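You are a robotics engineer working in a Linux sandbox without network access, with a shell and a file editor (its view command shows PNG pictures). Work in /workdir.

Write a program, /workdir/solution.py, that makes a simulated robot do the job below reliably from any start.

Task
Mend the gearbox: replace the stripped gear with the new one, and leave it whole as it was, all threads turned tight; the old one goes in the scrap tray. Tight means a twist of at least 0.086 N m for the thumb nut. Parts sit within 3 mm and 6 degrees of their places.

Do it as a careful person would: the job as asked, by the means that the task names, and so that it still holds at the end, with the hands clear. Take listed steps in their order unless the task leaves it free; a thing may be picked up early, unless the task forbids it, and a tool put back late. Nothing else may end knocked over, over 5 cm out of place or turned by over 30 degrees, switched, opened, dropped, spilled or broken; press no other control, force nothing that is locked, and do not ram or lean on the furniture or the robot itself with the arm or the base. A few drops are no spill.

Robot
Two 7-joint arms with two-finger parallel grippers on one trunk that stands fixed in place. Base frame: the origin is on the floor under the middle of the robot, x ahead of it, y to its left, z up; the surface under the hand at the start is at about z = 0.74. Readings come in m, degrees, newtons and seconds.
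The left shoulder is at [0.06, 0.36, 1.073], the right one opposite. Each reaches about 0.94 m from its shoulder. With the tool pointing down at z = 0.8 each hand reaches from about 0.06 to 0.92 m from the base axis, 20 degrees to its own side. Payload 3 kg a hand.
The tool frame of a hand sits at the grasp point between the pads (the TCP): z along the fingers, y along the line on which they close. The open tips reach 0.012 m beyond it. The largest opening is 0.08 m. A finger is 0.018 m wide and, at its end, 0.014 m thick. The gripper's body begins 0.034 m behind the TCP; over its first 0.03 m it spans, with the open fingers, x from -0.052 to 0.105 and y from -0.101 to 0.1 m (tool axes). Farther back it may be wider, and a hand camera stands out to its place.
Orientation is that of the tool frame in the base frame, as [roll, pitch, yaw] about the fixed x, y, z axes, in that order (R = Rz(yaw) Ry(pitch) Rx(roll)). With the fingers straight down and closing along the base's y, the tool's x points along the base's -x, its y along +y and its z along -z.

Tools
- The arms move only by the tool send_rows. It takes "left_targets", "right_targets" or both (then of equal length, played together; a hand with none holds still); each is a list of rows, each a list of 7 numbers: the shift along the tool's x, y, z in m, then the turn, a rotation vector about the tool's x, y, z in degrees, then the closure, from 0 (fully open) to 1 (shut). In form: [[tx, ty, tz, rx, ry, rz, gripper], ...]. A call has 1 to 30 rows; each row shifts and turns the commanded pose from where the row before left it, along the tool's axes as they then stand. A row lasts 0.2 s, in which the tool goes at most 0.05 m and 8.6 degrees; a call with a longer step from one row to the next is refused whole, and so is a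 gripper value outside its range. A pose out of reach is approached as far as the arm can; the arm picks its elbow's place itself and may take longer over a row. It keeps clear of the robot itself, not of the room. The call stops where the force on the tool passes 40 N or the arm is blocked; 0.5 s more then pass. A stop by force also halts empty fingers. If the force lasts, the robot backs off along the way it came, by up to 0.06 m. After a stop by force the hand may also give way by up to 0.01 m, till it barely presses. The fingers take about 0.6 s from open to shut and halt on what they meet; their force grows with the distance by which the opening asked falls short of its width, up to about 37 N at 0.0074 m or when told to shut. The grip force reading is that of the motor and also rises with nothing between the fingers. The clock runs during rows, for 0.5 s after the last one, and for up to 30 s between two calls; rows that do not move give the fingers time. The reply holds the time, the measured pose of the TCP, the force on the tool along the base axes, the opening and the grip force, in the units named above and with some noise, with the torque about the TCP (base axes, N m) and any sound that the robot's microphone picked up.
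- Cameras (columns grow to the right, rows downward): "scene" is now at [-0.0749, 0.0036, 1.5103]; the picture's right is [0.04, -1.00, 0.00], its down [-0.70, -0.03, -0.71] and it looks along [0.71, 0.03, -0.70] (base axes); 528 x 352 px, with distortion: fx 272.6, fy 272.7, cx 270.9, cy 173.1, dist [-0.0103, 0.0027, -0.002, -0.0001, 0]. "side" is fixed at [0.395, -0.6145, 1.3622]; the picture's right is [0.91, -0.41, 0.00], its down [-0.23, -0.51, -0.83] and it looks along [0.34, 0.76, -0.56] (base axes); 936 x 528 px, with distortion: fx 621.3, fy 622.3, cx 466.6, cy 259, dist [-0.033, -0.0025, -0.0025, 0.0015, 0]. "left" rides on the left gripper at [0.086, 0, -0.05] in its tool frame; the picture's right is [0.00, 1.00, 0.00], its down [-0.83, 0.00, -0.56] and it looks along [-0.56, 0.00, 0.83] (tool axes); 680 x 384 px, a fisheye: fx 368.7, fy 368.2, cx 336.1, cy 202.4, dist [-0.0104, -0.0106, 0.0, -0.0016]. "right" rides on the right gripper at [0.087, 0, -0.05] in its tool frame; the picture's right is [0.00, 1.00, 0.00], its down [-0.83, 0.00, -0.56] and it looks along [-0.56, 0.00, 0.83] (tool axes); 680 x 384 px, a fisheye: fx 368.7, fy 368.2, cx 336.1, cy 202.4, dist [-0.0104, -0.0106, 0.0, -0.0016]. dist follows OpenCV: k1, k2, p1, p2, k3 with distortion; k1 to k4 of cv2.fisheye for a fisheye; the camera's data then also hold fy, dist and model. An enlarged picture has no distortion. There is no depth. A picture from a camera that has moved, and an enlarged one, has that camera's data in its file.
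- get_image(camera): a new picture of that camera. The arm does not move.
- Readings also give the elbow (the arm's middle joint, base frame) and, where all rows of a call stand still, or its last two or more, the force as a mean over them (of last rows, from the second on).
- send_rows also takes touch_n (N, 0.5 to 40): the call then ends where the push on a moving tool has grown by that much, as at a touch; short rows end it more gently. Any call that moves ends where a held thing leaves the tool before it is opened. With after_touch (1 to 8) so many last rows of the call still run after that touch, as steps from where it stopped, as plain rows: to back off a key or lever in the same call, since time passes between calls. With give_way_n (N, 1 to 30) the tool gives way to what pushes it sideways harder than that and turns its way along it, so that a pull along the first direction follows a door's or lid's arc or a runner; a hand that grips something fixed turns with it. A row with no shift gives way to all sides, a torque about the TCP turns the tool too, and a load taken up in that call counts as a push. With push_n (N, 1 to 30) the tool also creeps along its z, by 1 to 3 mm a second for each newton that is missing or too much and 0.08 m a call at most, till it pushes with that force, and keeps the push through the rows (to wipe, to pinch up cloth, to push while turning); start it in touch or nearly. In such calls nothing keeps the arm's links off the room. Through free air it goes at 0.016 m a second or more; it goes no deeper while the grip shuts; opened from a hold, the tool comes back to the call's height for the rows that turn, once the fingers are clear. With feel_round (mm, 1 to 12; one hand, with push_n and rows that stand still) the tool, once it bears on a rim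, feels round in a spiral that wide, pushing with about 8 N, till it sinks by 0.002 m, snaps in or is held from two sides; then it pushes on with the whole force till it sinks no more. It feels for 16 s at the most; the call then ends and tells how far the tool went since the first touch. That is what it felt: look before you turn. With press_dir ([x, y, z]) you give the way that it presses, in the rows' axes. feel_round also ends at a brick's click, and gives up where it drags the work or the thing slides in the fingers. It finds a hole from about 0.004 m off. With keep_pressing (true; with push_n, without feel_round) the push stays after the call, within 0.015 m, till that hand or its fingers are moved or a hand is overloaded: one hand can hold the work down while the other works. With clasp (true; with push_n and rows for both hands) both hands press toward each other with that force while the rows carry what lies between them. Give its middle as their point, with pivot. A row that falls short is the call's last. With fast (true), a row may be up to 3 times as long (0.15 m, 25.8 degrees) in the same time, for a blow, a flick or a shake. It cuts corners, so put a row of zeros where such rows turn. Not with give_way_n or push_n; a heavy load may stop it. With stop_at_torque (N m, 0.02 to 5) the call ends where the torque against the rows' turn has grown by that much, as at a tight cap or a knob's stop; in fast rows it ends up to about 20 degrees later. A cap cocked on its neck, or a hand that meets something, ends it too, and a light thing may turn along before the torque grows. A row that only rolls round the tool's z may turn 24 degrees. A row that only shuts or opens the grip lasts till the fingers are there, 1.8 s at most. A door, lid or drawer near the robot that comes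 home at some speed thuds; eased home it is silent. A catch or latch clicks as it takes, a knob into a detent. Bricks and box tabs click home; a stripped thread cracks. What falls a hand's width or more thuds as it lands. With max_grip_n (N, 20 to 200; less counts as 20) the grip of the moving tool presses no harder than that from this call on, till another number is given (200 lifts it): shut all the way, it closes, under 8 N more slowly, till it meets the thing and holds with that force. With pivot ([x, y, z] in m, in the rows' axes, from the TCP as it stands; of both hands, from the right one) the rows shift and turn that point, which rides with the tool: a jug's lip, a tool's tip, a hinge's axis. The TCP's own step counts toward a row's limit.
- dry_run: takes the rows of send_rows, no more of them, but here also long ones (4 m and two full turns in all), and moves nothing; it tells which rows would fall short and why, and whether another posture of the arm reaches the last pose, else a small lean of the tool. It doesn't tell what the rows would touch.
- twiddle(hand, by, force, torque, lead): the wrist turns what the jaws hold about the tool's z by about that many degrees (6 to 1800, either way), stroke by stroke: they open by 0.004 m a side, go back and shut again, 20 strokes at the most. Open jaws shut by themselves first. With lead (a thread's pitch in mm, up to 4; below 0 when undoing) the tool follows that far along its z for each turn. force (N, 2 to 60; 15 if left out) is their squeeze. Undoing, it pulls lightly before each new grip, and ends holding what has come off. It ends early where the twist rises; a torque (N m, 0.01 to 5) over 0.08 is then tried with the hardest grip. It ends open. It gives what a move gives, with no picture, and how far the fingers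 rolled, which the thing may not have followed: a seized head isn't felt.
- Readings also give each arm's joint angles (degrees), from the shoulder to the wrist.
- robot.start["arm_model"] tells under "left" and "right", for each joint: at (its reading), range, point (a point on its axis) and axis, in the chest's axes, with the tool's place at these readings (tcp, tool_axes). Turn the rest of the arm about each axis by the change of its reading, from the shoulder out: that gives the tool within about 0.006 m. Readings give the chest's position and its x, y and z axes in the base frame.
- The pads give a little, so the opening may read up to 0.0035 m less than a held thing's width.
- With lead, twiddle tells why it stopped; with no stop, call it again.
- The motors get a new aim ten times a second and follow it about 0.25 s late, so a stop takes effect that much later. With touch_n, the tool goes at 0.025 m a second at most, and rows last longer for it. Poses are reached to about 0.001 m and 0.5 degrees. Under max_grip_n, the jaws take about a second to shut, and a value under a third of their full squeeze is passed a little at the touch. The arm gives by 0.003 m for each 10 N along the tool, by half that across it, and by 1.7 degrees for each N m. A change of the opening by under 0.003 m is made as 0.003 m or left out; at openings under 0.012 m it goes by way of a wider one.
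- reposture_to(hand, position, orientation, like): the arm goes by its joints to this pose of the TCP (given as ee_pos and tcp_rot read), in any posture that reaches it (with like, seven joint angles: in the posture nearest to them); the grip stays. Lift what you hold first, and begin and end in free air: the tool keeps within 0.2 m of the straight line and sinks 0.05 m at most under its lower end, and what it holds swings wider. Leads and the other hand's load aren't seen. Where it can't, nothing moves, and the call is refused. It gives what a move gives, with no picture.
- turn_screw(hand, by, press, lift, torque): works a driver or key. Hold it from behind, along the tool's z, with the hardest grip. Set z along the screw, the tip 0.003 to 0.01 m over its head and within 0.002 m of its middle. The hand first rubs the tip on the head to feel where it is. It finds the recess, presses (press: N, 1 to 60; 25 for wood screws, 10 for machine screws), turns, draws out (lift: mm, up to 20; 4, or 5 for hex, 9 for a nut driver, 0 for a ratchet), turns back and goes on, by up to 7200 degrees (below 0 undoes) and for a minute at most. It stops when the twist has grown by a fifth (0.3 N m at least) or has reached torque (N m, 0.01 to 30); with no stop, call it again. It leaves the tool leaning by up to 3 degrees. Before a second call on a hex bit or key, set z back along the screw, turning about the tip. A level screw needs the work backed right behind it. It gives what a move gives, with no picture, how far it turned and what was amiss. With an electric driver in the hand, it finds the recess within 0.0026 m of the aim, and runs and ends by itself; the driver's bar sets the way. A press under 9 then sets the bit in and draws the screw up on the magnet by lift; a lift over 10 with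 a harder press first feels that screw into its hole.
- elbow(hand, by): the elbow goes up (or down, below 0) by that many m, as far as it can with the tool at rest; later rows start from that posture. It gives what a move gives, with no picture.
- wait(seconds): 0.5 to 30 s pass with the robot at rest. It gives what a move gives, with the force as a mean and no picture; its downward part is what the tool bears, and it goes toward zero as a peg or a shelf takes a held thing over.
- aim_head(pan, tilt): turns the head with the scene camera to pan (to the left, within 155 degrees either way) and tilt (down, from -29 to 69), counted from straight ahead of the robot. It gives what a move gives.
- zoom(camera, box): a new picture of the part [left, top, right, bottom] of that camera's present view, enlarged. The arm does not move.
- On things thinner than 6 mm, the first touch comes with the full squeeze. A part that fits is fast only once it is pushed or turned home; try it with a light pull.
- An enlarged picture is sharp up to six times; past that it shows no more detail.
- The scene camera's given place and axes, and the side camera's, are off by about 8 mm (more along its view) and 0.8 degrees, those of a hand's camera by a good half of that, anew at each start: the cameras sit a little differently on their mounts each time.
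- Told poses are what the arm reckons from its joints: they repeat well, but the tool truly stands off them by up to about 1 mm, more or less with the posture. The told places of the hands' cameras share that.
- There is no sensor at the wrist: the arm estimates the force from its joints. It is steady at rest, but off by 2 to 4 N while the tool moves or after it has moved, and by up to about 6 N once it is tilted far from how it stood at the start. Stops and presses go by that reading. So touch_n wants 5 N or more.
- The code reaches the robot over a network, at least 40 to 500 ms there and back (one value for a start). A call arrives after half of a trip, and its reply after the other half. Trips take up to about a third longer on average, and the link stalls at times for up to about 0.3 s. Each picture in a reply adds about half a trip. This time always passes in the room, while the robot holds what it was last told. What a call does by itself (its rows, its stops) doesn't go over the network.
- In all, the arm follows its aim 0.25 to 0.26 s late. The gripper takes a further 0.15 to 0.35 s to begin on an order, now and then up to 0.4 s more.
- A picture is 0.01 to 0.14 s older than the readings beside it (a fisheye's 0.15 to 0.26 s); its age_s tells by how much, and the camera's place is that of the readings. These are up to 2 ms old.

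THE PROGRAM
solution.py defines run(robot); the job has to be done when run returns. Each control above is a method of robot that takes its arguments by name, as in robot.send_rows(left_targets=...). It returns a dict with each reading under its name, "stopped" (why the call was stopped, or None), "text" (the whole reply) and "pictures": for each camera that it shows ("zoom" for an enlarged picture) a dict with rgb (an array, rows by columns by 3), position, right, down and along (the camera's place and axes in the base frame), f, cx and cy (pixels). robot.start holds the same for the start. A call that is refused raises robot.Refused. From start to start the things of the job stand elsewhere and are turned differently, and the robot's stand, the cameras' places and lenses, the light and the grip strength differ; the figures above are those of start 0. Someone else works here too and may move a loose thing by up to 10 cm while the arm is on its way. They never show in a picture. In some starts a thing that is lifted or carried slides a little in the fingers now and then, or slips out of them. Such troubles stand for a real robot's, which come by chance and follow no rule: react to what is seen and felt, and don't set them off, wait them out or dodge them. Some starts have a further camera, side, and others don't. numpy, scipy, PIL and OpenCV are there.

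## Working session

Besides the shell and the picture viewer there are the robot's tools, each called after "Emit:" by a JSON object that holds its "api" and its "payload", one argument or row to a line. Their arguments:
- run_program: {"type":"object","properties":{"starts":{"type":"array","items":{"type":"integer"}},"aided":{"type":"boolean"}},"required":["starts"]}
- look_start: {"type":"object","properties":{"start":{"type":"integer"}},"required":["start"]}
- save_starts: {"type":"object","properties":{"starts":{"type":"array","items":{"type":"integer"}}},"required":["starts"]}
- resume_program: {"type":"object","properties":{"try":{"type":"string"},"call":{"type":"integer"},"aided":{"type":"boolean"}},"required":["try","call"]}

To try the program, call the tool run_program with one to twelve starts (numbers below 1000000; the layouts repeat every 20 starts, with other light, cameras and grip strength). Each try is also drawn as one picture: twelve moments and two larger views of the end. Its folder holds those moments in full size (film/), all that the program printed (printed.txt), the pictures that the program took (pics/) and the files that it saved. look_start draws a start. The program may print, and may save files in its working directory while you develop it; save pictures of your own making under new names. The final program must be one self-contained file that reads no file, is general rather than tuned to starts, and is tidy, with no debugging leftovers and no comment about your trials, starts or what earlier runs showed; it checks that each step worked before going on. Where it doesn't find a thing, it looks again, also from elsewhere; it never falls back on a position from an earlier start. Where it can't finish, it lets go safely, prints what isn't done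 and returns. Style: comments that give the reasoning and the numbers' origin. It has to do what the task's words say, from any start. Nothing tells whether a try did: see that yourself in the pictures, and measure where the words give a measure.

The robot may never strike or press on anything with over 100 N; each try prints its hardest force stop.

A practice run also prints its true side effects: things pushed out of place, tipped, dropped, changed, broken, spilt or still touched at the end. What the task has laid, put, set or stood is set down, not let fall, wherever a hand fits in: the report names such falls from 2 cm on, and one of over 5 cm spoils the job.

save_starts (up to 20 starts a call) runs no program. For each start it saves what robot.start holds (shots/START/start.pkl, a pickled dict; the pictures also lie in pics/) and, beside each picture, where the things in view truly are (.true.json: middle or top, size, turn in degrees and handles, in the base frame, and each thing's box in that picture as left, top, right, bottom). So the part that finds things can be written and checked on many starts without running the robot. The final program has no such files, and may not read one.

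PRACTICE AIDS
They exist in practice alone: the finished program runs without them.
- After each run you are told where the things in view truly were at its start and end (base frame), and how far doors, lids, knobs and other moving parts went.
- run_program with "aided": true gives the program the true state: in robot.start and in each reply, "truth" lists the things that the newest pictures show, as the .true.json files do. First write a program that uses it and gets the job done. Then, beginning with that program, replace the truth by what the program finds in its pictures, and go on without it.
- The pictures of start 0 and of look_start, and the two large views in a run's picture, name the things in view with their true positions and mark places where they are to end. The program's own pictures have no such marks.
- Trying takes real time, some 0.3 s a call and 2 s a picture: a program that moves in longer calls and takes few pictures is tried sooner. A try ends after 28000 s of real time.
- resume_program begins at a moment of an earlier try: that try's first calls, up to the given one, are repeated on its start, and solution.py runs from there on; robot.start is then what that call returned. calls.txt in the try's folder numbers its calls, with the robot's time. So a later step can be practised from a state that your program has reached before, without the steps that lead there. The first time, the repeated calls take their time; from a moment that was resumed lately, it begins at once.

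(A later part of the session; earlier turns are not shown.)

```bash
cd /workdir && wc -l src/*.py && cat src/a_head.py src/b_vision.py
```

```text
  219 src/a_head.py
   61 src/a_head_old.py
  236 src/aided1.py
  302 src/b_vision.py
  255 src/c_arm.py
  131 src/c_arm_old.py
  641 src/d_job.py
   36 src/plan.py
 1881 total
"""Mend the gearbox: take it apart, swap the stripped gear for the new one, put it together.

The head camera tells roughly where things are. Before a part is gripped, a hand camera looks at
it from two opposite sides and its known outline is fitted to both pictures. Parts are set down
by touch, and each one that is put on is pressed with the fingertips to check its height. After a
setback the part is looked for afresh, and the step goes on from where it really lies.

Lengths are in m and angles in degrees. Sizes and heights are those of the gearbox's parts.
"""
import math
from dataclasses import dataclass, field, replace
from functools import cached_property
from itertools import product

import cv2
import numpy as np
from scipy import ndimage
from scipy.optimize import least_squares, minimize
from scipy.spatial.transform import Rotation

TABLE_Z = 0.74      # as stated; a touch on the cover corrects it
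UP = np.array([0.0, 0.0, 1.0])
TIP = 0.012         # how far the fingertips reach past the TCP
STUD_SPAN = 0.053   # from the gearbox's middle to each stud
STUD_TOP = 0.120    # over the table; nothing on the gearbox is higher
PITCH = 0.0008      # of the M5 studs
THREAD = 0.005      # how far a nut is screwed down after it has dropped over its stud
TRAVEL = 0.17       # TCP over the table: a gear that hangs 0.035 below it still clears the studs
LOOK = 0.16         # TCP over a part's top: the camera then sees 0.07 all round it
SPAN = 0.05         # how far from the expected place a close look searches
NEAR = 0.34         # from the shoulder, fingers down; the elbow is fully bent at about 0.3
REACH = 0.775       # and the arm is straight at about 0.8
LEANS = (0, -14, -28, 10, 20, 30, 42, 53)   # beyond these, camera or body are lower than the tips
STROKE = 264        # one turn of a nut by the wrist: 11 rows of 24, within the joint's range
GRIP_N = 30
TIGHT_NM = 0.16     # the 0.086 asked for, with room for the noise of the wrist's torque
ROUNDS = 12         # attempts at one step; standing a tipped part up takes three or four

# Hue from and to, least and most saturation, once the table is balanced to grey. The bands are
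# wide enough for yellow in the shade, which turns orange, and for blue under a lamp's glare.
COLOURS = {"red": (-14, 14, 0.3, 1), "brown": (18, 38, 0.4, 1), "brass": (30, 64, 0.35, 1),
           "yellow": (20, 58, 0.55, 1), "blue": (205, 260, 0.2, 1),
           "white": (-60, 300, 0, 0.25), "dark": (-60, 300, 0, 0.25)}


class Setback(Exception):
    """A step did not work; it may be tried again."""


class Stuck(Exception):
    """The job cannot be finished."""


def unit(angle):
    return np.array([math.cos(math.radians(angle)), math.sin(math.radians(angle))])


def bearing(offset):
    return math.degrees(math.atan2(offset[1], offset[0]))


def distance(a, b):
    """Between places, as seen from above."""
    return np.linalg.norm(np.asarray(a)[..., :2] - np.asarray(b)[..., :2], axis=-1)


def raised(place, z):
    return np.array([*place[:2], z])


def nearest(angle, to, period=360):
    """The angle, give or take whole periods, that is nearest to another."""
    return to + (angle - to + period / 2) % period - period / 2


def turned(heading, tilt=0.0):
    """Axes whose z is tipped by tilt toward the heading."""
    return Rotation.from_euler("ZY", [heading, tilt], degrees=True).as_matrix()


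def spun(vector):
    return Rotation.from_rotvec(vector, degrees=True).as_matrix()


def tool_axes(yaw, lean=0.0):
    """Fingers down. At yaw 0 the camera is on the robot's side; a lean above 0 raises it."""
    return turned(yaw, 180 + lean)


def ring(radius, middle, count):
    """Points of a level circle, and its directions there."""
    angles = np.linspace(0, 2 * np.pi, count, endpoint=False) + np.pi / count
    out = np.column_stack([np.cos(angles), np.sin(angles), 0 * angles])
    return radius * out + middle, np.cross(UP, out)


@dataclass(frozen=True)
class Kind:
    colour: str
    drums: tuple    # cylinders from the foot up: (from, to, radius, toothed)
    bore: float     # radius
    width: float    # between the fingers
    grip: float     # TCP over the foot: tips clear of the floor, or of the gear's disc
    seat: float     # foot over the table when in place
    entry: float    # foot over the table when the part meets its shaft or stud
    doubt: tuple    # a fit that scores below is false, above it is sure; teeth score lower
    stretch: tuple = (0, 0)     # half of the straight sides that make a drum an oblong

    @property
    def height(self):
        return self.drums[-1][1]

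    @property
    def toothed(self):
        return self.drums[0][3]

    @cached_property
    def hull(self):
        """Points round both ends of each drum, from the part's middle."""
        points = np.vstack([ring(radius, [0, 0, z - self.height / 2], 24)[0]
                            for *ends, radius, _ in self.drums for z in ends])
        return points + np.sign(points) * [*self.stretch, 0]

    @property
    def radius(self):
        return distance(self.hull, 0 * UP).max()

    def depth(self, axes):
        """How far the lowest point is under the middle."""
        return -(self.hull @ axes[2]).min()


KNOB = ((0, 0.002, 0.006, False), (0.002, 0.012, 0.0098, False))
SHELL = ((0, 0.034, 0.010, False),)
SLEEVE = ((0, 0.010, 0.0068, False),)
WHEEL = ((0, 0.008, 0.0212, True), (0.008, 0.017, 0.0078, False))
IDLER = ((0, 0.010, 0.0189, True), (0.010, 0.018, 0.0082, True), (0.018, 0.028, 0.0066, False))
NUT = Kind("red", KNOB, 0.003, 0.0185, 0.0145, 0.106, 0.120, (0.57, 0.74))
COVER = Kind("blue", SHELL, 0.003, 0.0555, 0.026, 0.072, 0.089, (0.55, 0.75), (0.052, 0.018))
SPACER = Kind("brass", SLEEVE, 0.0037, 0.0127, 0.014, 0.092, 0.102, (0.55, 0.76))
OUTPUT = Kind("dark", WHEEL, 0.0033, 0.0146, 0.022, 0.075, 0.102, (0.58, 0.66))
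OLD = Kind("brown", IDLER, 0.0027, 0.0136, 0.029, 0.065, 0.093, (0.5, 0.6))
NEW = Kind("white", IDLER, 0.0027, 0.0136, 0.029, 0.065, 0.093, (0.56, 0.65))


@dataclass
class Pose:
    middle: np.ndarray
    axes: np.ndarray = field(default_factory=lambda: np.eye(3))
    score: float = 0.0      # how well the pictures bear its edges out, up to 1
    weight: float = 0.0     # the same summed over the edges, so that explaining more counts
    scale: float = 1.0      # how much larger it looks than it should

    @property
    def heading(self):
        return bearing(self.axes[:, 1]) - 90

    @property
    def tilt(self):
        return math.degrees(math.acos(np.clip(self.axes[2, 2], -1, 1)))

    @property
    def upright(self):
        return self.tilt < 6

    def flipped(self):
        return Pose(self.middle, self.axes * [1, -1, -1], self.score)


@dataclass
class Block:
    """Room that is taken: a box, widened by a radius round its upright edges."""
    middle: np.ndarray
    axes: np.ndarray
    half: tuple
    radius: float = 0.0

    def gap(self, points):
        """How far each point is outside; below 0 is inside."""
        over = np.abs((points - self.middle) @ self.axes) - self.half
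        aside = distance(np.maximum(over, 0), 0 * UP) + np.minimum(over[..., :2].max(-1), 0)
        return np.maximum(aside - self.radius, over[..., 2])


def gaps(points, blocks):
    """How near the points come to each block."""
    return np.array([block.gap(points).min() for block in blocks])


def vacant(middles, blocks):
    """Whether a part's middle can be there; the smallest part is 0.01 high."""
    free = np.ones(middles.shape[:-1], bool)
    for block in blocks:
        free &= block.gap(middles) > 0.003
    return free


@dataclass(eq=False)
class Part:
    name: str
    kind: Kind
    pose: Pose = None       # where it was last seen or left
    seat: Pose = None       # its place in the gearbox
    fallen: bool = False    # it left the fingers at that pose and has not been seen since
    failed_grips: list = field(default_factory=list)

    @property
    def foot(self):
        return self.pose.middle[2] - self.kind.depth(self.pose.axes)

    @property
    def on_axis(self):
        """Whether it is over or on its own shaft or stud."""
        return self.pose.upright and distance(self.pose.middle, self.seat.middle) < 0.004

    def blocks(self):
        kind, pose = self.kind, self.pose
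        return [Block(pose.middle + (low + high - kind.height) / 2 * pose.axes[:, 2], pose.axes,
                      (*kind.stretch, (high - low) / 2), radius) for low, high, radius, _ in kind.drums]


# Seeing


class View:
    """An enlarged picture, hence one without distortion, and where its camera stood."""

    def __init__(self, picture, correction):
        self.rgb = np.asarray(picture["rgb"], np.float32)
        self.eye = np.asarray(picture["position"], float) + correction
        self.focal = picture["f"]
        lens = [[self.focal, 0, picture["cx"]], [0, self.focal, picture["cy"]], [0, 0, 1]]
        self.matrix = lens @ np.array([picture["right"], picture["down"], picture["along"]])
        # Most of what is pale in any picture is the grey table: it gives the colour cast.
        hsv = cv2.cvtColor(self.rgb, cv2.COLOR_RGB2HSV)
        pale = (hsv[..., 1] < 0.3) & (hsv[..., 2] > 50)
        self.grey = np.median(self.rgb[pale], 0) if pale.any() else np.full(3, 128, np.float32)

    def project(self, points):
        image = (points - self.eye) @ self.matrix.T
        return image[..., :2] / image[..., 2:]

    def sample(self, image, points):
        """The image's values at a grid of points of the room; 0 outside the picture."""
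        return cv2.remap(image, self.project(points).astype(np.float32), None, cv2.INTER_LINEAR)


def coloured(balanced, colour):
    hue, saturation, _ = cv2.split(cv2.cvtColor(balanced, cv2.COLOR_RGB2HSV))
    hue = (hue + 60) % 360 - 60
    first, last, least, most = COLOURS[colour]
    return (hue >= first) & (hue <= last) & (saturation >= least) & (saturation <= most)


class Survey:
    """A wide view, redrawn as a map of the level plane at height z."""

    CELL = 0.002

    def __init__(self, view, z):
        x, y = np.meshgrid(np.arange(0.26, 1.0, self.CELL), np.arange(-0.7, 0.7, self.CELL))
        self.places = np.dstack([x, y, np.full_like(x, z)])
        blurred = cv2.GaussianBlur(view.rgb, (0, 0), 0.7)
        self.rgb = view.sample(blurred, self.places) / view.grey
        self.light = self.rgb.mean(2)
        # The bare table is the largest even, grey patch. Its mottling and soft shadows change
        # the brightness by under 2 % a cell, the outline of a thing by far more.
        slope = ndimage.gaussian_gradient_magnitude(np.log(self.light + 0.2), 1)
        even = (slope < 0.022) & (self.light > 0.3) & coloured(self.rgb, "white")
        patches, _ = ndimage.label(ndimage.binary_opening(even, iterations=2))
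        self.bare = patches == 1 + np.bincount(patches.ravel(), minlength=2)[1:].argmax()

    def mask(self, colour):
        mask = coloured(self.rgb, colour) & (self.light > 0.05) & ~self.bare
        if colour in ("white", "dark"):
            # These differ from the table around them in brightness alone.
            around = (ndimage.gaussian_filter(self.light * self.bare, 12)
                      / (ndimage.gaussian_filter(1.0 * self.bare, 12) + 1e-9))
            mask &= self.light > 1.06 * around if colour == "white" else self.light < 0.75 * around
        return mask

    def blobs(self, colour, least, most):
        """Middles of the patches of that colour and area, each with the share of table round it."""
        patches, count = ndimage.label(ndimage.binary_fill_holes(self.mask(colour)))
        areas = np.bincount(patches.ravel(), minlength=count + 1) * self.CELL ** 2
        found = []
        for label in np.flatnonzero((areas > least) & (areas < most)):
            middle = self.places[patches == label].mean(0)
            gap = distance(self.places, middle) - math.sqrt(areas[label] / math.pi)
            found.append((middle, self.bare[(gap > 0.012) & (gap < 0.024)].mean()))
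        return found

    def nuts_on_cover(self):
        """Two red spots a studs' span apart with blue between them, or None."""
        spots = [middle for middle, _ in self.blobs("red", 0.0001, 0.001)]
        blue = self.places[self.mask("blue")]
        for index, a in enumerate(spots):
            for b in spots[:index]:
                if abs(distance(a, b) - 2 * STUD_SPAN) < 0.012 and len(blue) and all(
                        distance(blue, a + share * (b - a)).min() < 0.004
                        for share in np.linspace(0.2, 0.8, 7)):
                    return a, b
        return None

    def tray(self):
        """The middle of the yellow tray (0.1 square, so 0.01 m2), or None."""
        found = self.blobs("yellow", 0.008, 0.015)
        return max(found, key=lambda blob: blob[1])[0] if found else None

    def leaflet(self, box):
        """The foot of the leaflet behind the gearbox: the longest line at which the table ends."""
        ends = self.places[:, :-1][self.bare[:, :-1] & ~self.bare[:, 1:]] - box
        ends = ends[(ends[:, 0] > 0.05) & (np.abs(ends[:, 1]) < 0.25), :2]
        _, heading, gap = max(((np.abs(ends @ unit(heading) - gap) < 0.004).sum(), heading, gap)
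                              for heading in range(-30, 31) for gap in np.arange(0.1, 0.4, 0.002))
        gap += 0.008    # the blur makes the even patch end that much short of any outline
        return Pose(box + gap * turned(heading)[:, 0], turned(heading))

    def candidates(self, kind):
        """Where a part of this kind may lie on the table, with the share of table round it."""
        area = 4 * np.prod(kind.hull.max(0)[:2]) * (1 if kind is COVER else math.pi / 4)
        return [blob for blob in self.blobs(kind.colour, 0.4 * area, 3 * area) if blob[1] > 0.2]


class Closeup(View):
    """A view from a hand's camera, some 0.2 m away, prepared for fitting outlines."""

    def __init__(self, picture, hand_axes, camera_error):
        super().__init__(picture, 0 if camera_error is None else hand_axes @ camera_error)
        self.hand_axes = hand_axes
        # How far off the picture's scale may be: the camera's told distance can err by 0.02.
        self.slack = 0.12 if camera_error is None else 0.04
        self.mm = self.focal / 220
        # Each pixel gets its edge's direction, as a doubled angle so that dark-to-light and
        # light-to-dark count alike, and how jagged it is, which marks teeth. Both run from 0 at
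        # the picture's grain (the median) to 1; the logarithm makes shadows matter little.
        image = cv2.GaussianBlur(np.log(self.rgb + 25), (0, 0), max(0.22 * self.mm, 1))
        dy, dx = np.gradient(image, axis=(0, 1))
        tensor = np.dstack([part.sum(2) for part in (dy * dy - dx * dx, -2 * dx * dy, dx * dx + dy * dy)])
        near, wide = (cv2.GaussianBlur(tensor, (0, 0), size * self.mm) for size in (0.22, 0.66))
        grain = 6 * np.median(near[..., 2]) + 0.00005
        jagged = wide[..., 2] - np.hypot(wide[..., 0], wide[..., 1])
        self.sharp = np.dstack([near[..., :2] / (near[..., 2:] + grain),
                                jagged / (jagged + grain + 0.2 * wide[..., 2])])
        self.soft = cv2.GaussianBlur(self.sharp, (0, 0), 0.55 * self.mm)

    def mask(self, kind):
        return coloured(cv2.GaussianBlur(self.rgb, (0, 0), 2) / self.grey, kind.colour)

    def share_of(self, kind):
        """For each pixel, the share of the kind's colour within about the part's radius."""
        size = round(1400 * min(kind.radius, 0.035) * self.mm)
        return cv2.blur(self.mask(kind).astype(np.float32), (size, size))

    def agreement(self, image, edges, axes, middles):
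        """For each place of the part's middle: how well the picture bears out its edges, up to 1."""
        points, lines = edges[0] @ axes.T, edges[1] @ axes.T
        placed = middles.mean(0) + points
        run = self.project(placed + 0.001 * lines) - self.project(placed)
        angle, plain = 2 * np.arctan2(run[:, 1], run[:, 0]), lines.any(1)
        wanted = np.column_stack([plain * np.cos(angle), plain * np.sin(angle), ~plain]).ravel()
        bases = ((middles - self.eye) @ self.matrix.T).astype(np.float32)
        steps = (points @ self.matrix.T).astype(np.float32)
        scores = []
        for some in np.array_split(bases, len(bases) // 500 + 1):
            u, v, w = (some[:, None, i] + steps[:, i] for i in range(3))
            scores.append(cv2.remap(image, u / w, v / w, cv2.INTER_LINEAR).reshape(len(some), -1) @ wanted)
        return np.concatenate(scores) / len(points)


def line(start, end, count):
    direction = np.subtract(end, start) / math.dist(start, end)
    return np.linspace(start, end, count), np.tile(direction, (count, 1))


def outline(radius, z, stretch):
    """Points and directions round a drum; round an oblong, its straight sides too."""
    points, directions = ring(radius, [0, 0, z], 24 if any(stretch) else round(12 + 2500 * radius))
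    edges = [(points + np.sign(points) * [*stretch, 0], directions)]
    if any(stretch):
        x, y = stretch
        for side in (-1, 1):
            edges += [line([-x, side * (y + radius), z], [x, side * (y + radius), z], 24),
                      line([side * (x + radius), -y, z], [side * (x + radius), y, z], 12)]
    return [np.vstack(part) for part in zip(*edges)]


def part_edges(kind, eye):
    """Points and directions (none for teeth) of the edges that the eye sees, in the part's axes."""
    foot, stretch = -kind.height / 2, [*kind.stretch, 0]
    if kind is COVER:   # the holes tell its top from its open side
        edges = [ring(kind.bore, [side * STUD_SPAN, 0, -foot], 24) for side in (-1, 1)]
    else:
        edges = [ring(kind.bore, [0, 0, z], 36) for z in (foot, -foot)]
    for low, high, radius, toothed in kind.drums:
        for z in (low, high):
            points, directions = outline(radius, foot + z, kind.stretch)
            edges.append((points, directions * (not toothed)))
        if not toothed and high - low > 0.003:
            for side in (-90, 90):
                flank = raised(unit(bearing(eye) + side), 0)
                flank = radius * flank + np.sign(flank) * stretch + foot * UP
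                edges.append(line(flank + (low + 0.001) * UP, flank + (high - 0.001) * UP, 7))
    points, directions = (np.vstack(part) for part in zip(*edges))
    # Leave out what is seen end on, and what is hidden: its line of sight enters the part.
    sights = (eye - points) / np.linalg.norm(eye - points, axis=1, keepdims=True)
    shown = np.abs((directions * sights).sum(1)) < 0.95
    rays = points[:, None] + np.arange(0.0005, 0.045, 0.001)[:, None] * sights[:, None]
    spread, level = distance(rays, np.clip(rays, np.negative(stretch), stretch)), rays[..., 2] - foot
    for low, high, radius, _ in kind.drums:
        shown &= ~((spread < radius - 0.0002) & (level > low) & (level < high)).any(1)
    return points[shown], directions[shown]


def refine(views, kind, pose, tumbled):
    """Polish a pose; its tilt is free only if the part may have tumbled, its height in two views."""
    edges = [part_edges(kind, (view.eye - pose.middle) @ pose.axes) for view in views]
    turn, slack = 0.1 / kind.radius, views[0].slack
    # First steps in place, turn and scale.
    steps = np.array([0.001, 0.001, 0.001 * (len(views) > 1),
                      turn * tumbled, turn * tumbled, turn * (kind is COVER), 0.015])
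    steps = np.diag(steps)[steps > 0]

    def cost(values, sharp):
        change = values @ steps
        axes = pose.axes @ spun(change[3:6]) * (1 + np.clip(change[6], -slack, slack))
        return -np.mean([view.agreement(view.sharp if sharp else view.soft, edge, axes,
                                        pose.middle + change[None, :3])
                         for view, edge in zip(views, edges)])

    values = np.zeros(len(steps))
    for sharp, size in ((False, 1.0), (True, 0.3)):
        simplex = np.vstack([values, values + size * np.eye(len(steps))])
        best = minimize(cost, values, (sharp,), "Nelder-Mead",
                        options={"initial_simplex": simplex, "xatol": 0.03, "fatol": 0.002})
        values = best.x
    change, count = values @ steps, np.mean([len(points) for points, _ in edges])
    # Edges placed at random on a part agree by about 0.3.
    return Pose(pose.middle + change[:3], pose.axes @ spun(change[3:6]), -best.fun, (-best.fun - 0.3) * count,
                1 + np.clip(change[6], -slack, slack))


def search(views, kind, xy, floors, taken, attitudes):
    """For each attitude and floor, the vacant place near xy that the views bear out best; best first."""
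    offsets = np.arange(-SPAN, SPAN, 0.001 if len(attitudes) < 3 else 0.0015)
    grid = np.dstack(np.meshgrid(xy[0] + offsets, xy[1] + offsets))
    shares = [view.share_of(kind) for view in views]
    found = []
    for axes in attitudes:
        edges = [part_edges(kind, (view.eye - raised(xy, np.mean(floors))) @ axes) for view in views]
        for floor in floors:
            middles = np.dstack([grid, np.full(grid.shape[:2], floor + kind.depth(axes))])
            likely = [view.sample(share, middles) > 0.25 for view, share in zip(views, shares)]
            middles = middles[np.all(likely, 0)]
            middles = middles[vacant(middles, taken)]
            if len(middles):
                scores = np.mean([view.agreement(view.soft, edge, axes, middles)
                                  for view, edge in zip(views, edges)], 0)
                found.append(Pose(middles[scores.argmax()], axes, scores.max()))
    return sorted(found, key=lambda pose: -pose.score)


def silhouettes(views, start):
    """Poses of the cover whose outline matches the largest blue patch of each view; best first."""
    directions = ring(1, 0, 24)[0][:, :2].T
    extents = []
    for view in views:
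        patches, _ = ndimage.label(ndimage.binary_opening(view.mask(COVER), iterations=2))
        pixels = np.argwhere(patches == 1 + np.bincount(patches.ravel(), minlength=2)[1:].argmax())[:, ::-1]
        if len(pixels) < 500 * view.mm ** 2:
            return []
        outer = pixels[(pixels @ directions).argmax(0)]
        cut = ((outer < 4) | (outer > np.array(patches.shape[::-1]) - 5)).any(1)    # by the picture's edge
        extents.append(((pixels @ directions).max(0), cut))

    def misfit(values, axes):
        hull = start + values[:3] / 1000 + COVER.hull @ (axes @ spun(values[3:])).T
        misses = []
        for view, (extent, cut) in zip(views, extents):
            miss = ((view.project(hull) @ directions).max(0) - extent) / view.mm
            misses.append(np.where(cut, np.minimum(miss, 0), miss))
        return np.concatenate(misses)

    found = []
    for heading, tilt, roll in product(range(0, 180, 45), (-50, 0, 50), (0, 60, 120)):
        axes = turned(heading, tilt) @ spun([roll, 0, 0])
        best = least_squares(misfit, np.zeros(6), args=(axes,), loss="soft_l1", max_nfev=25)
        found.append(Pose(start + best.x[:3] / 1000, axes @ spun(best.x[3:]), -best.cost))
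    return sorted(found, key=lambda pose: -pose.score)


def best_of(views, kind, poses, taken, tumbled):
    """Refine the poses and take the best. A nut's or the cover's outline is the same either way up."""
    poses += [pose.flipped() for pose in poses[:3] if kind in (NUT, COVER)]
    poses = [refine(views, kind, pose, tumbled) for pose in poses]
    return max((pose for pose in poses if vacant(pose.middle, taken)),
               key=lambda pose: pose.weight, default=Pose(None))


def fit_standing(view, kind, xy, floor, taken):
    """The pose of a part that stands on the floor."""
    attitudes = [turned(heading) for heading in range(0, 180 if kind is COVER else 1, 4)]
    return best_of([view], kind, search([view], kind, xy, [floor], taken, attitudes)[:2], taken, False)


def fit_tumbled(views, kind, xy, floors, taken):
    """The pose of a part that may lie any way up."""
    if kind is COVER:
        return best_of(views, kind, silhouettes(views, raised(xy, np.mean(floors)))[:3], [], True)
    # 18 degrees apart, which is near enough for refine() to get from one to the truth.
    attitudes = [turned(heading, tilt) for tilt in range(0, 181, 18) for heading in np.linspace(
        0, 360, max(1, round(20 * math.sin(math.radians(tilt)))), endpoint=False)]
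    return best_of(views, kind, search(views, kind, xy, floors, taken, attitudes)[:8], taken, True)


def crossing(views, places):
    """Where the lines of sight to these places pass nearest to each other, and how near."""
    a, b = (place - view.eye for view, place in zip(views, places))
    along = np.linalg.lstsq(np.column_stack([a, -b]), views[1].eye - views[0].eye, rcond=None)[0]
    a, b = views[0].eye + along[0] * a, views[1].eye + along[1] * b
    return (a + b) / 2, math.dist(a, b)
```

```bash
cd /workdir && cat src/c_arm.py
```

```text
# Moving


STILL = [0.0] * 6


class Arm:
    """One arm. Rows count from the commanded pose, so that pose is kept track of here."""

    def __init__(self, robot, readings, name):
        self.robot, self.readings, self.name = robot, readings, name
        self.side = 1 if name == "right" else -1
        self.shoulder = np.array([0.06, -0.36 * self.side])
        self.held = None            # the part in the fingers
        self.held_width = 0.0
        self.camera_error = None    # in tool axes, once measured
        self.rest_joints = None
        self.closure = 0.0
        self.resync()

    def read(self, key):
        return np.array(self.readings[f"{self.name}_{key}"], float)

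    @property
    def pos(self):
        return self.read("ee_pos")

    @property
    def axes(self):
        return Rotation.from_euler("xyz", self.read("tcp_rot"), degrees=True).as_matrix()

    @property
    def opening(self):
        return float(self.read("opening"))

    def stretch(self, place):
        return distance(place, self.shoulder)

    def shortfall(self, place):
        """By how much the place is too near or too far for the upright hand."""
        return max(0, NEAR - self.stretch(place), self.stretch(place) - REACH)

    def middle_yaw(self, place):
        """Mid-range of the wrist joint (-209 to 119) over the place; 139 either way is safe."""
        return bearing(place[:2] - self.shoulder) + 45 * self.side

    def resync(self):
        self.aim, self.aim_axes = self.pos, self.axes

    def aim_angles(self):
        yaw = bearing(self.aim_axes[:, 1]) - 90
        return nearest(yaw, self.middle_yaw(self.aim)), math.degrees(math.asin(self.aim_axes[2, 0]))

    def call(self, tool, **args):
        try:
            reply = getattr(self.robot, tool)(**args)
        except self.robot.Refused as why:
            self.resync()
            raise Setback(f"{tool} was refused: {why}") from why
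        self.readings.update(reply)
        return reply

    def send(self, rows, **options):
        """Play rows of shift, turn and, if given, closure. Return why they were stopped, or None."""
        # The robot rounds to 0.1 mm and 0.1 degree. Rounding the running sums keeps that from
        # adding up, which matters for a thread's lead of 0.05 mm a row.
        grain = np.array([0.0001] * 3 + [0.1] * 3)
        steps = np.diff(np.round(np.cumsum([STILL] + [row[:6] for row in rows], 0) / grain), axis=0) * grain
        for first in range(0, len(rows), 30):
            batch, before = [], self.aim
            for row, step in zip(rows[first:first + 30], steps[first:]):
                self.closure = row[6] if len(row) > 6 else self.closure
                batch.append([*step.round(4).tolist(), float(self.closure)])
                self.aim = self.aim + self.aim_axes @ step[:3]
                self.aim_axes = self.aim_axes @ spun(step[3:])
            stop = self.call("send_rows", **{f"{self.name}_targets": batch}, **options)["stopped"]
            lost = self.held and (self.opening < self.held_width - 0.004 or "left the tool" in (stop or ""))
            if stop and "touch_n" in options and not lost:
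                way = self.aim - before     # touches are only sought along straight lines
                self.aim = before + way * ((self.pos - before) @ way) / (way @ way + 1e-12)
            elif stop:
                self.resync()
            elif "push_n" in options:
                self.aim[2] = self.pos[2] - 0.0003 * options["push_n"]  # the arm's give
            if lost:
                part, self.held = self.held, None
                part.pose, part.fallen = Pose(self.pos, part.pose.axes), True
                raise Setback(f"the {part.name} has slipped out of the fingers")
            if stop:
                return stop
        return None

    def must(self, rows, **options):
        """Play rows that nothing should stop."""
        stop = self.send(rows, **options)
        if stop:
            raise Setback(f"the {self.name} arm was stopped: {stop}")

    def path(self, places, step, yaw=None, lean=None):
        """Rows along straight legs through the places; the first leg also takes the turn."""
        yaw0, lean0 = self.aim_angles()
        yaw, lean = yaw0 if yaw is None else yaw, lean0 if lean is None else lean
        rest = Rotation.from_matrix(tool_axes(yaw0, lean0).T @ self.aim_axes).as_rotvec(degrees=True)
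        turn = math.hypot(yaw - yaw0, lean - lean0) + np.linalg.norm(rest)
        rows, here, axes = [], self.aim, self.aim_axes
        for place in places:
            shift = np.asarray(place, float) - here
            count = max(1, math.ceil(np.linalg.norm(shift) / step), math.ceil(turn / 8.3))
            for share in np.arange(1, count + 1) / count:
                left = 1 - share if turn else 0.0
                after = tool_axes(yaw + left * (yaw0 - yaw), lean + left * (lean0 - lean)) @ spun(left * rest)
                rows.append([*axes.T @ shift / count,
                             *Rotation.from_matrix(axes.T @ after).as_rotvec(degrees=True)])
                axes = after
            here, turn = here + shift, 0.0
        return rows

    def move(self, *places, yaw=None, lean=None):
        """Go through free air, more slowly with a part in the fingers."""
        self.must(self.path(places, 0.025 if self.held else 0.04, yaw, lean))
        if np.linalg.norm(self.pos - self.aim) > 0.003:
            self.resync()

    def rest(self):
        """Go aside, always in the same posture: left to itself the elbow wanders into the view."""
        self.move([0.3, -0.65 * self.side, 1.08], yaw=0, lean=0)
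        joints = self.read("joint angles")
        if self.rest_joints is None:
            self.rest_joints = joints
        elif np.abs(joints - self.rest_joints).max() > 10:
            self.call("reposture_to", hand=self.name, position=self.pos.tolist(),
                      orientation=self.read("tcp_rot").tolist(), like=self.rest_joints.tolist())
            self.resync()

    def feel(self, place, force=6, expected=None):
        """Feel the way straight to the place. Return whether something is in the way.

        The force is only estimated, so a stop counts as a touch at the height at which one is
        expected, or when the hand gets no further at the next go.
        """
        for _ in range(8):
            before = self.pos
            if not self.send(self.path([place], 0.004), touch_n=force):
                return False
            if math.dist(before, self.pos) < 0.0008 or (expected and abs(self.pos[2] - expected) < 0.0015):
                break
        return True

    def roll(self, yaw):
        """Rows that turn the upright hand on the spot; such rows may take 24 degrees each."""
        turn = self.aim_angles()[0] - yaw
        count = math.ceil(abs(turn) / 23.8)
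        return [[0, 0, 0, 0, 0, turn / count] for _ in range(count)]

    def set_gap(self, gap):
        """Have the fingers take this opening with the next rows."""
        self.held, self.closure = None, float(np.clip(1 - gap / 0.08, 0, 1))

    def open(self, gap):
        self.set_gap(gap)
        self.send([STILL])

    def take(self, part, least, most):
        """Shut the fingers. Return whether, by their opening, they have the part."""
        self.send([[*STILL, 1]], max_grip_n=GRIP_N)
        if least < self.opening < most:
            self.held, self.held_width = part, self.opening
        return self.held is part

    def view(self, target, half):
        """An enlarged picture of what lies within about `half` of the target."""
        camera = self.robot.start["pictures"][self.name]
        # The camera sits at (0.087, 0, -0.05) in the tool frame and is a fisheye: an angle off
        # its axis is a distance from the picture's centre.
        offset = self.axes.T @ (target - self.pos) - [0.087, 0, -0.05]
        *aside, ahead = np.array([[0, 1, 0], [-0.83, 0, -0.56], [-0.56, 0, 0.83]]) @ offset
        centre = [camera["cx"], camera["cy"]] + (camera["f"] * math.atan2(math.hypot(*aside), ahead)
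                                                 * unit(bearing(aside)))
        size = np.array(camera["rgb"].shape[1::-1])
        radius = int(min(camera["f"] * half / np.linalg.norm(offset), size.min() // 2))
        column, row = (int(value) for value in np.clip(centre, radius, size - radius))
        reply = self.call("zoom", camera=self.name,
                          box=[column - radius, row - radius, column + radius, row + radius])
        return Closeup(reply["pictures"]["zoom"], self.axes, self.camera_error)


def hand_outline(gap):
    """Points on the hand, in tool axes: fingers, body, the box and the camera on it, and wrist."""
    points = [(x, side * (gap / 2 + y), z) for x in (-0.009, 0, 0.009) for side in (-1, 1)
              for y, z in ((0, TIP), (0.007, TIP), (0.014, TIP), (0.014, -0.006), (0.026, -0.022))]
    points += [(x, y, z) for y in np.linspace(-0.1, 0.1, 21)
               for x, z in ((-0.019, -0.034), (0, -0.034), (0.019, -0.034), (-0.03, -0.09), (0.03, -0.09))]
    points += [(x, y, z) for y in (-0.016, -0.005, 0.005, 0.016)
               for x, z in ((-0.03, -0.046), (-0.041, -0.046), (-0.052, -0.046), (-0.052, -0.081))]
    points += [(x, y, z) for y in (-0.012, -0.004, 0.004, 0.012)
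               for x, z in ((0.109, -0.069), (0.102, -0.06), (0.095, -0.05), (0.084, -0.056),
                            (0.073, -0.062), (0.06, -0.078), (0.045, -0.085))]
    return np.vstack([points, ring(0.055, [0, 0, -0.14], 12)[0], ring(0.06, [0, 0, -0.2], 12)[0]])


def hand_depth(lean):
    """How far the hand's lowest point is under the TCP: a fingertip, the box or the camera."""
    sin, cos = math.sin(math.radians(lean)), math.cos(math.radians(lean))
    return max(z * cos - x * sin for x, z in ((-0.009, TIP), (0.009, TIP), (-0.052, -0.046), (0.095, -0.05)))


@dataclass
class Grip:
    """A way to hold a part that lies at a pose."""
    kind: Kind
    pose: Pose
    place: np.ndarray       # of the TCP
    yaw: float
    lean: float
    width: float            # of the part, between the fingers
    play: float = 0.021     # by how much the fingers are wider open than that
    slanted: bool = False   # the hand comes and goes along its fingers rather than vertically

    @property
    def way_out(self):
        return -tool_axes(self.yaw, self.lean)[:, 2] if self.slanted else UP

    @property
    def plain(self):
        """Whether hand and part are upright and in line, as they have to be to put it on."""
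        return self.pose.upright and not self.lean and distance(self.place, self.pose.middle) < 0.003

    def held(self, yaw, lean):
        """The part's pose, counted from the TCP, when the hand has these angles."""
        turn = tool_axes(yaw, lean) @ tool_axes(self.yaw, self.lean).T
        return Pose(turn @ (self.pose.middle - self.place), turn @ self.pose.axes)

    def height(self, lean):
        """The TCP over the floor when the part touches it."""
        held = self.held(self.yaw, lean)
        return self.kind.depth(held.axes) - held.middle[2]

    def release(self):
        """The lean at which to stand the part down, and a cost for its tilt and its fall then.

        Beyond 53 degrees the hand meets the floor before a small part does. One degree of tilt
        counts as a quarter of a mm of fall.
        """
        costs = {lean: (self.held(self.yaw, lean).tilt / 4000 + max(0, hand_depth(lean) - self.height(lean)))
                 for lean in (self.lean, *range(-28, 66, 3))}
        return min(costs.items(), key=lambda item: item[1])

    def sweep(self):
        """Points that the hand passes through on its way to the part."""
        steps = [back * self.way_out + up * UP for back, up in
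                 ((0, 0), (0.015, 0), (0.03, 0), (0.05, 0), (0.05, 0.025), (0.05, 0.05), (0.05, 0.08))]
        hand = hand_outline(self.width + self.play) @ tool_axes(self.yaw, self.lean).T
        return self.place + hand + np.array(steps)[:, None]
```

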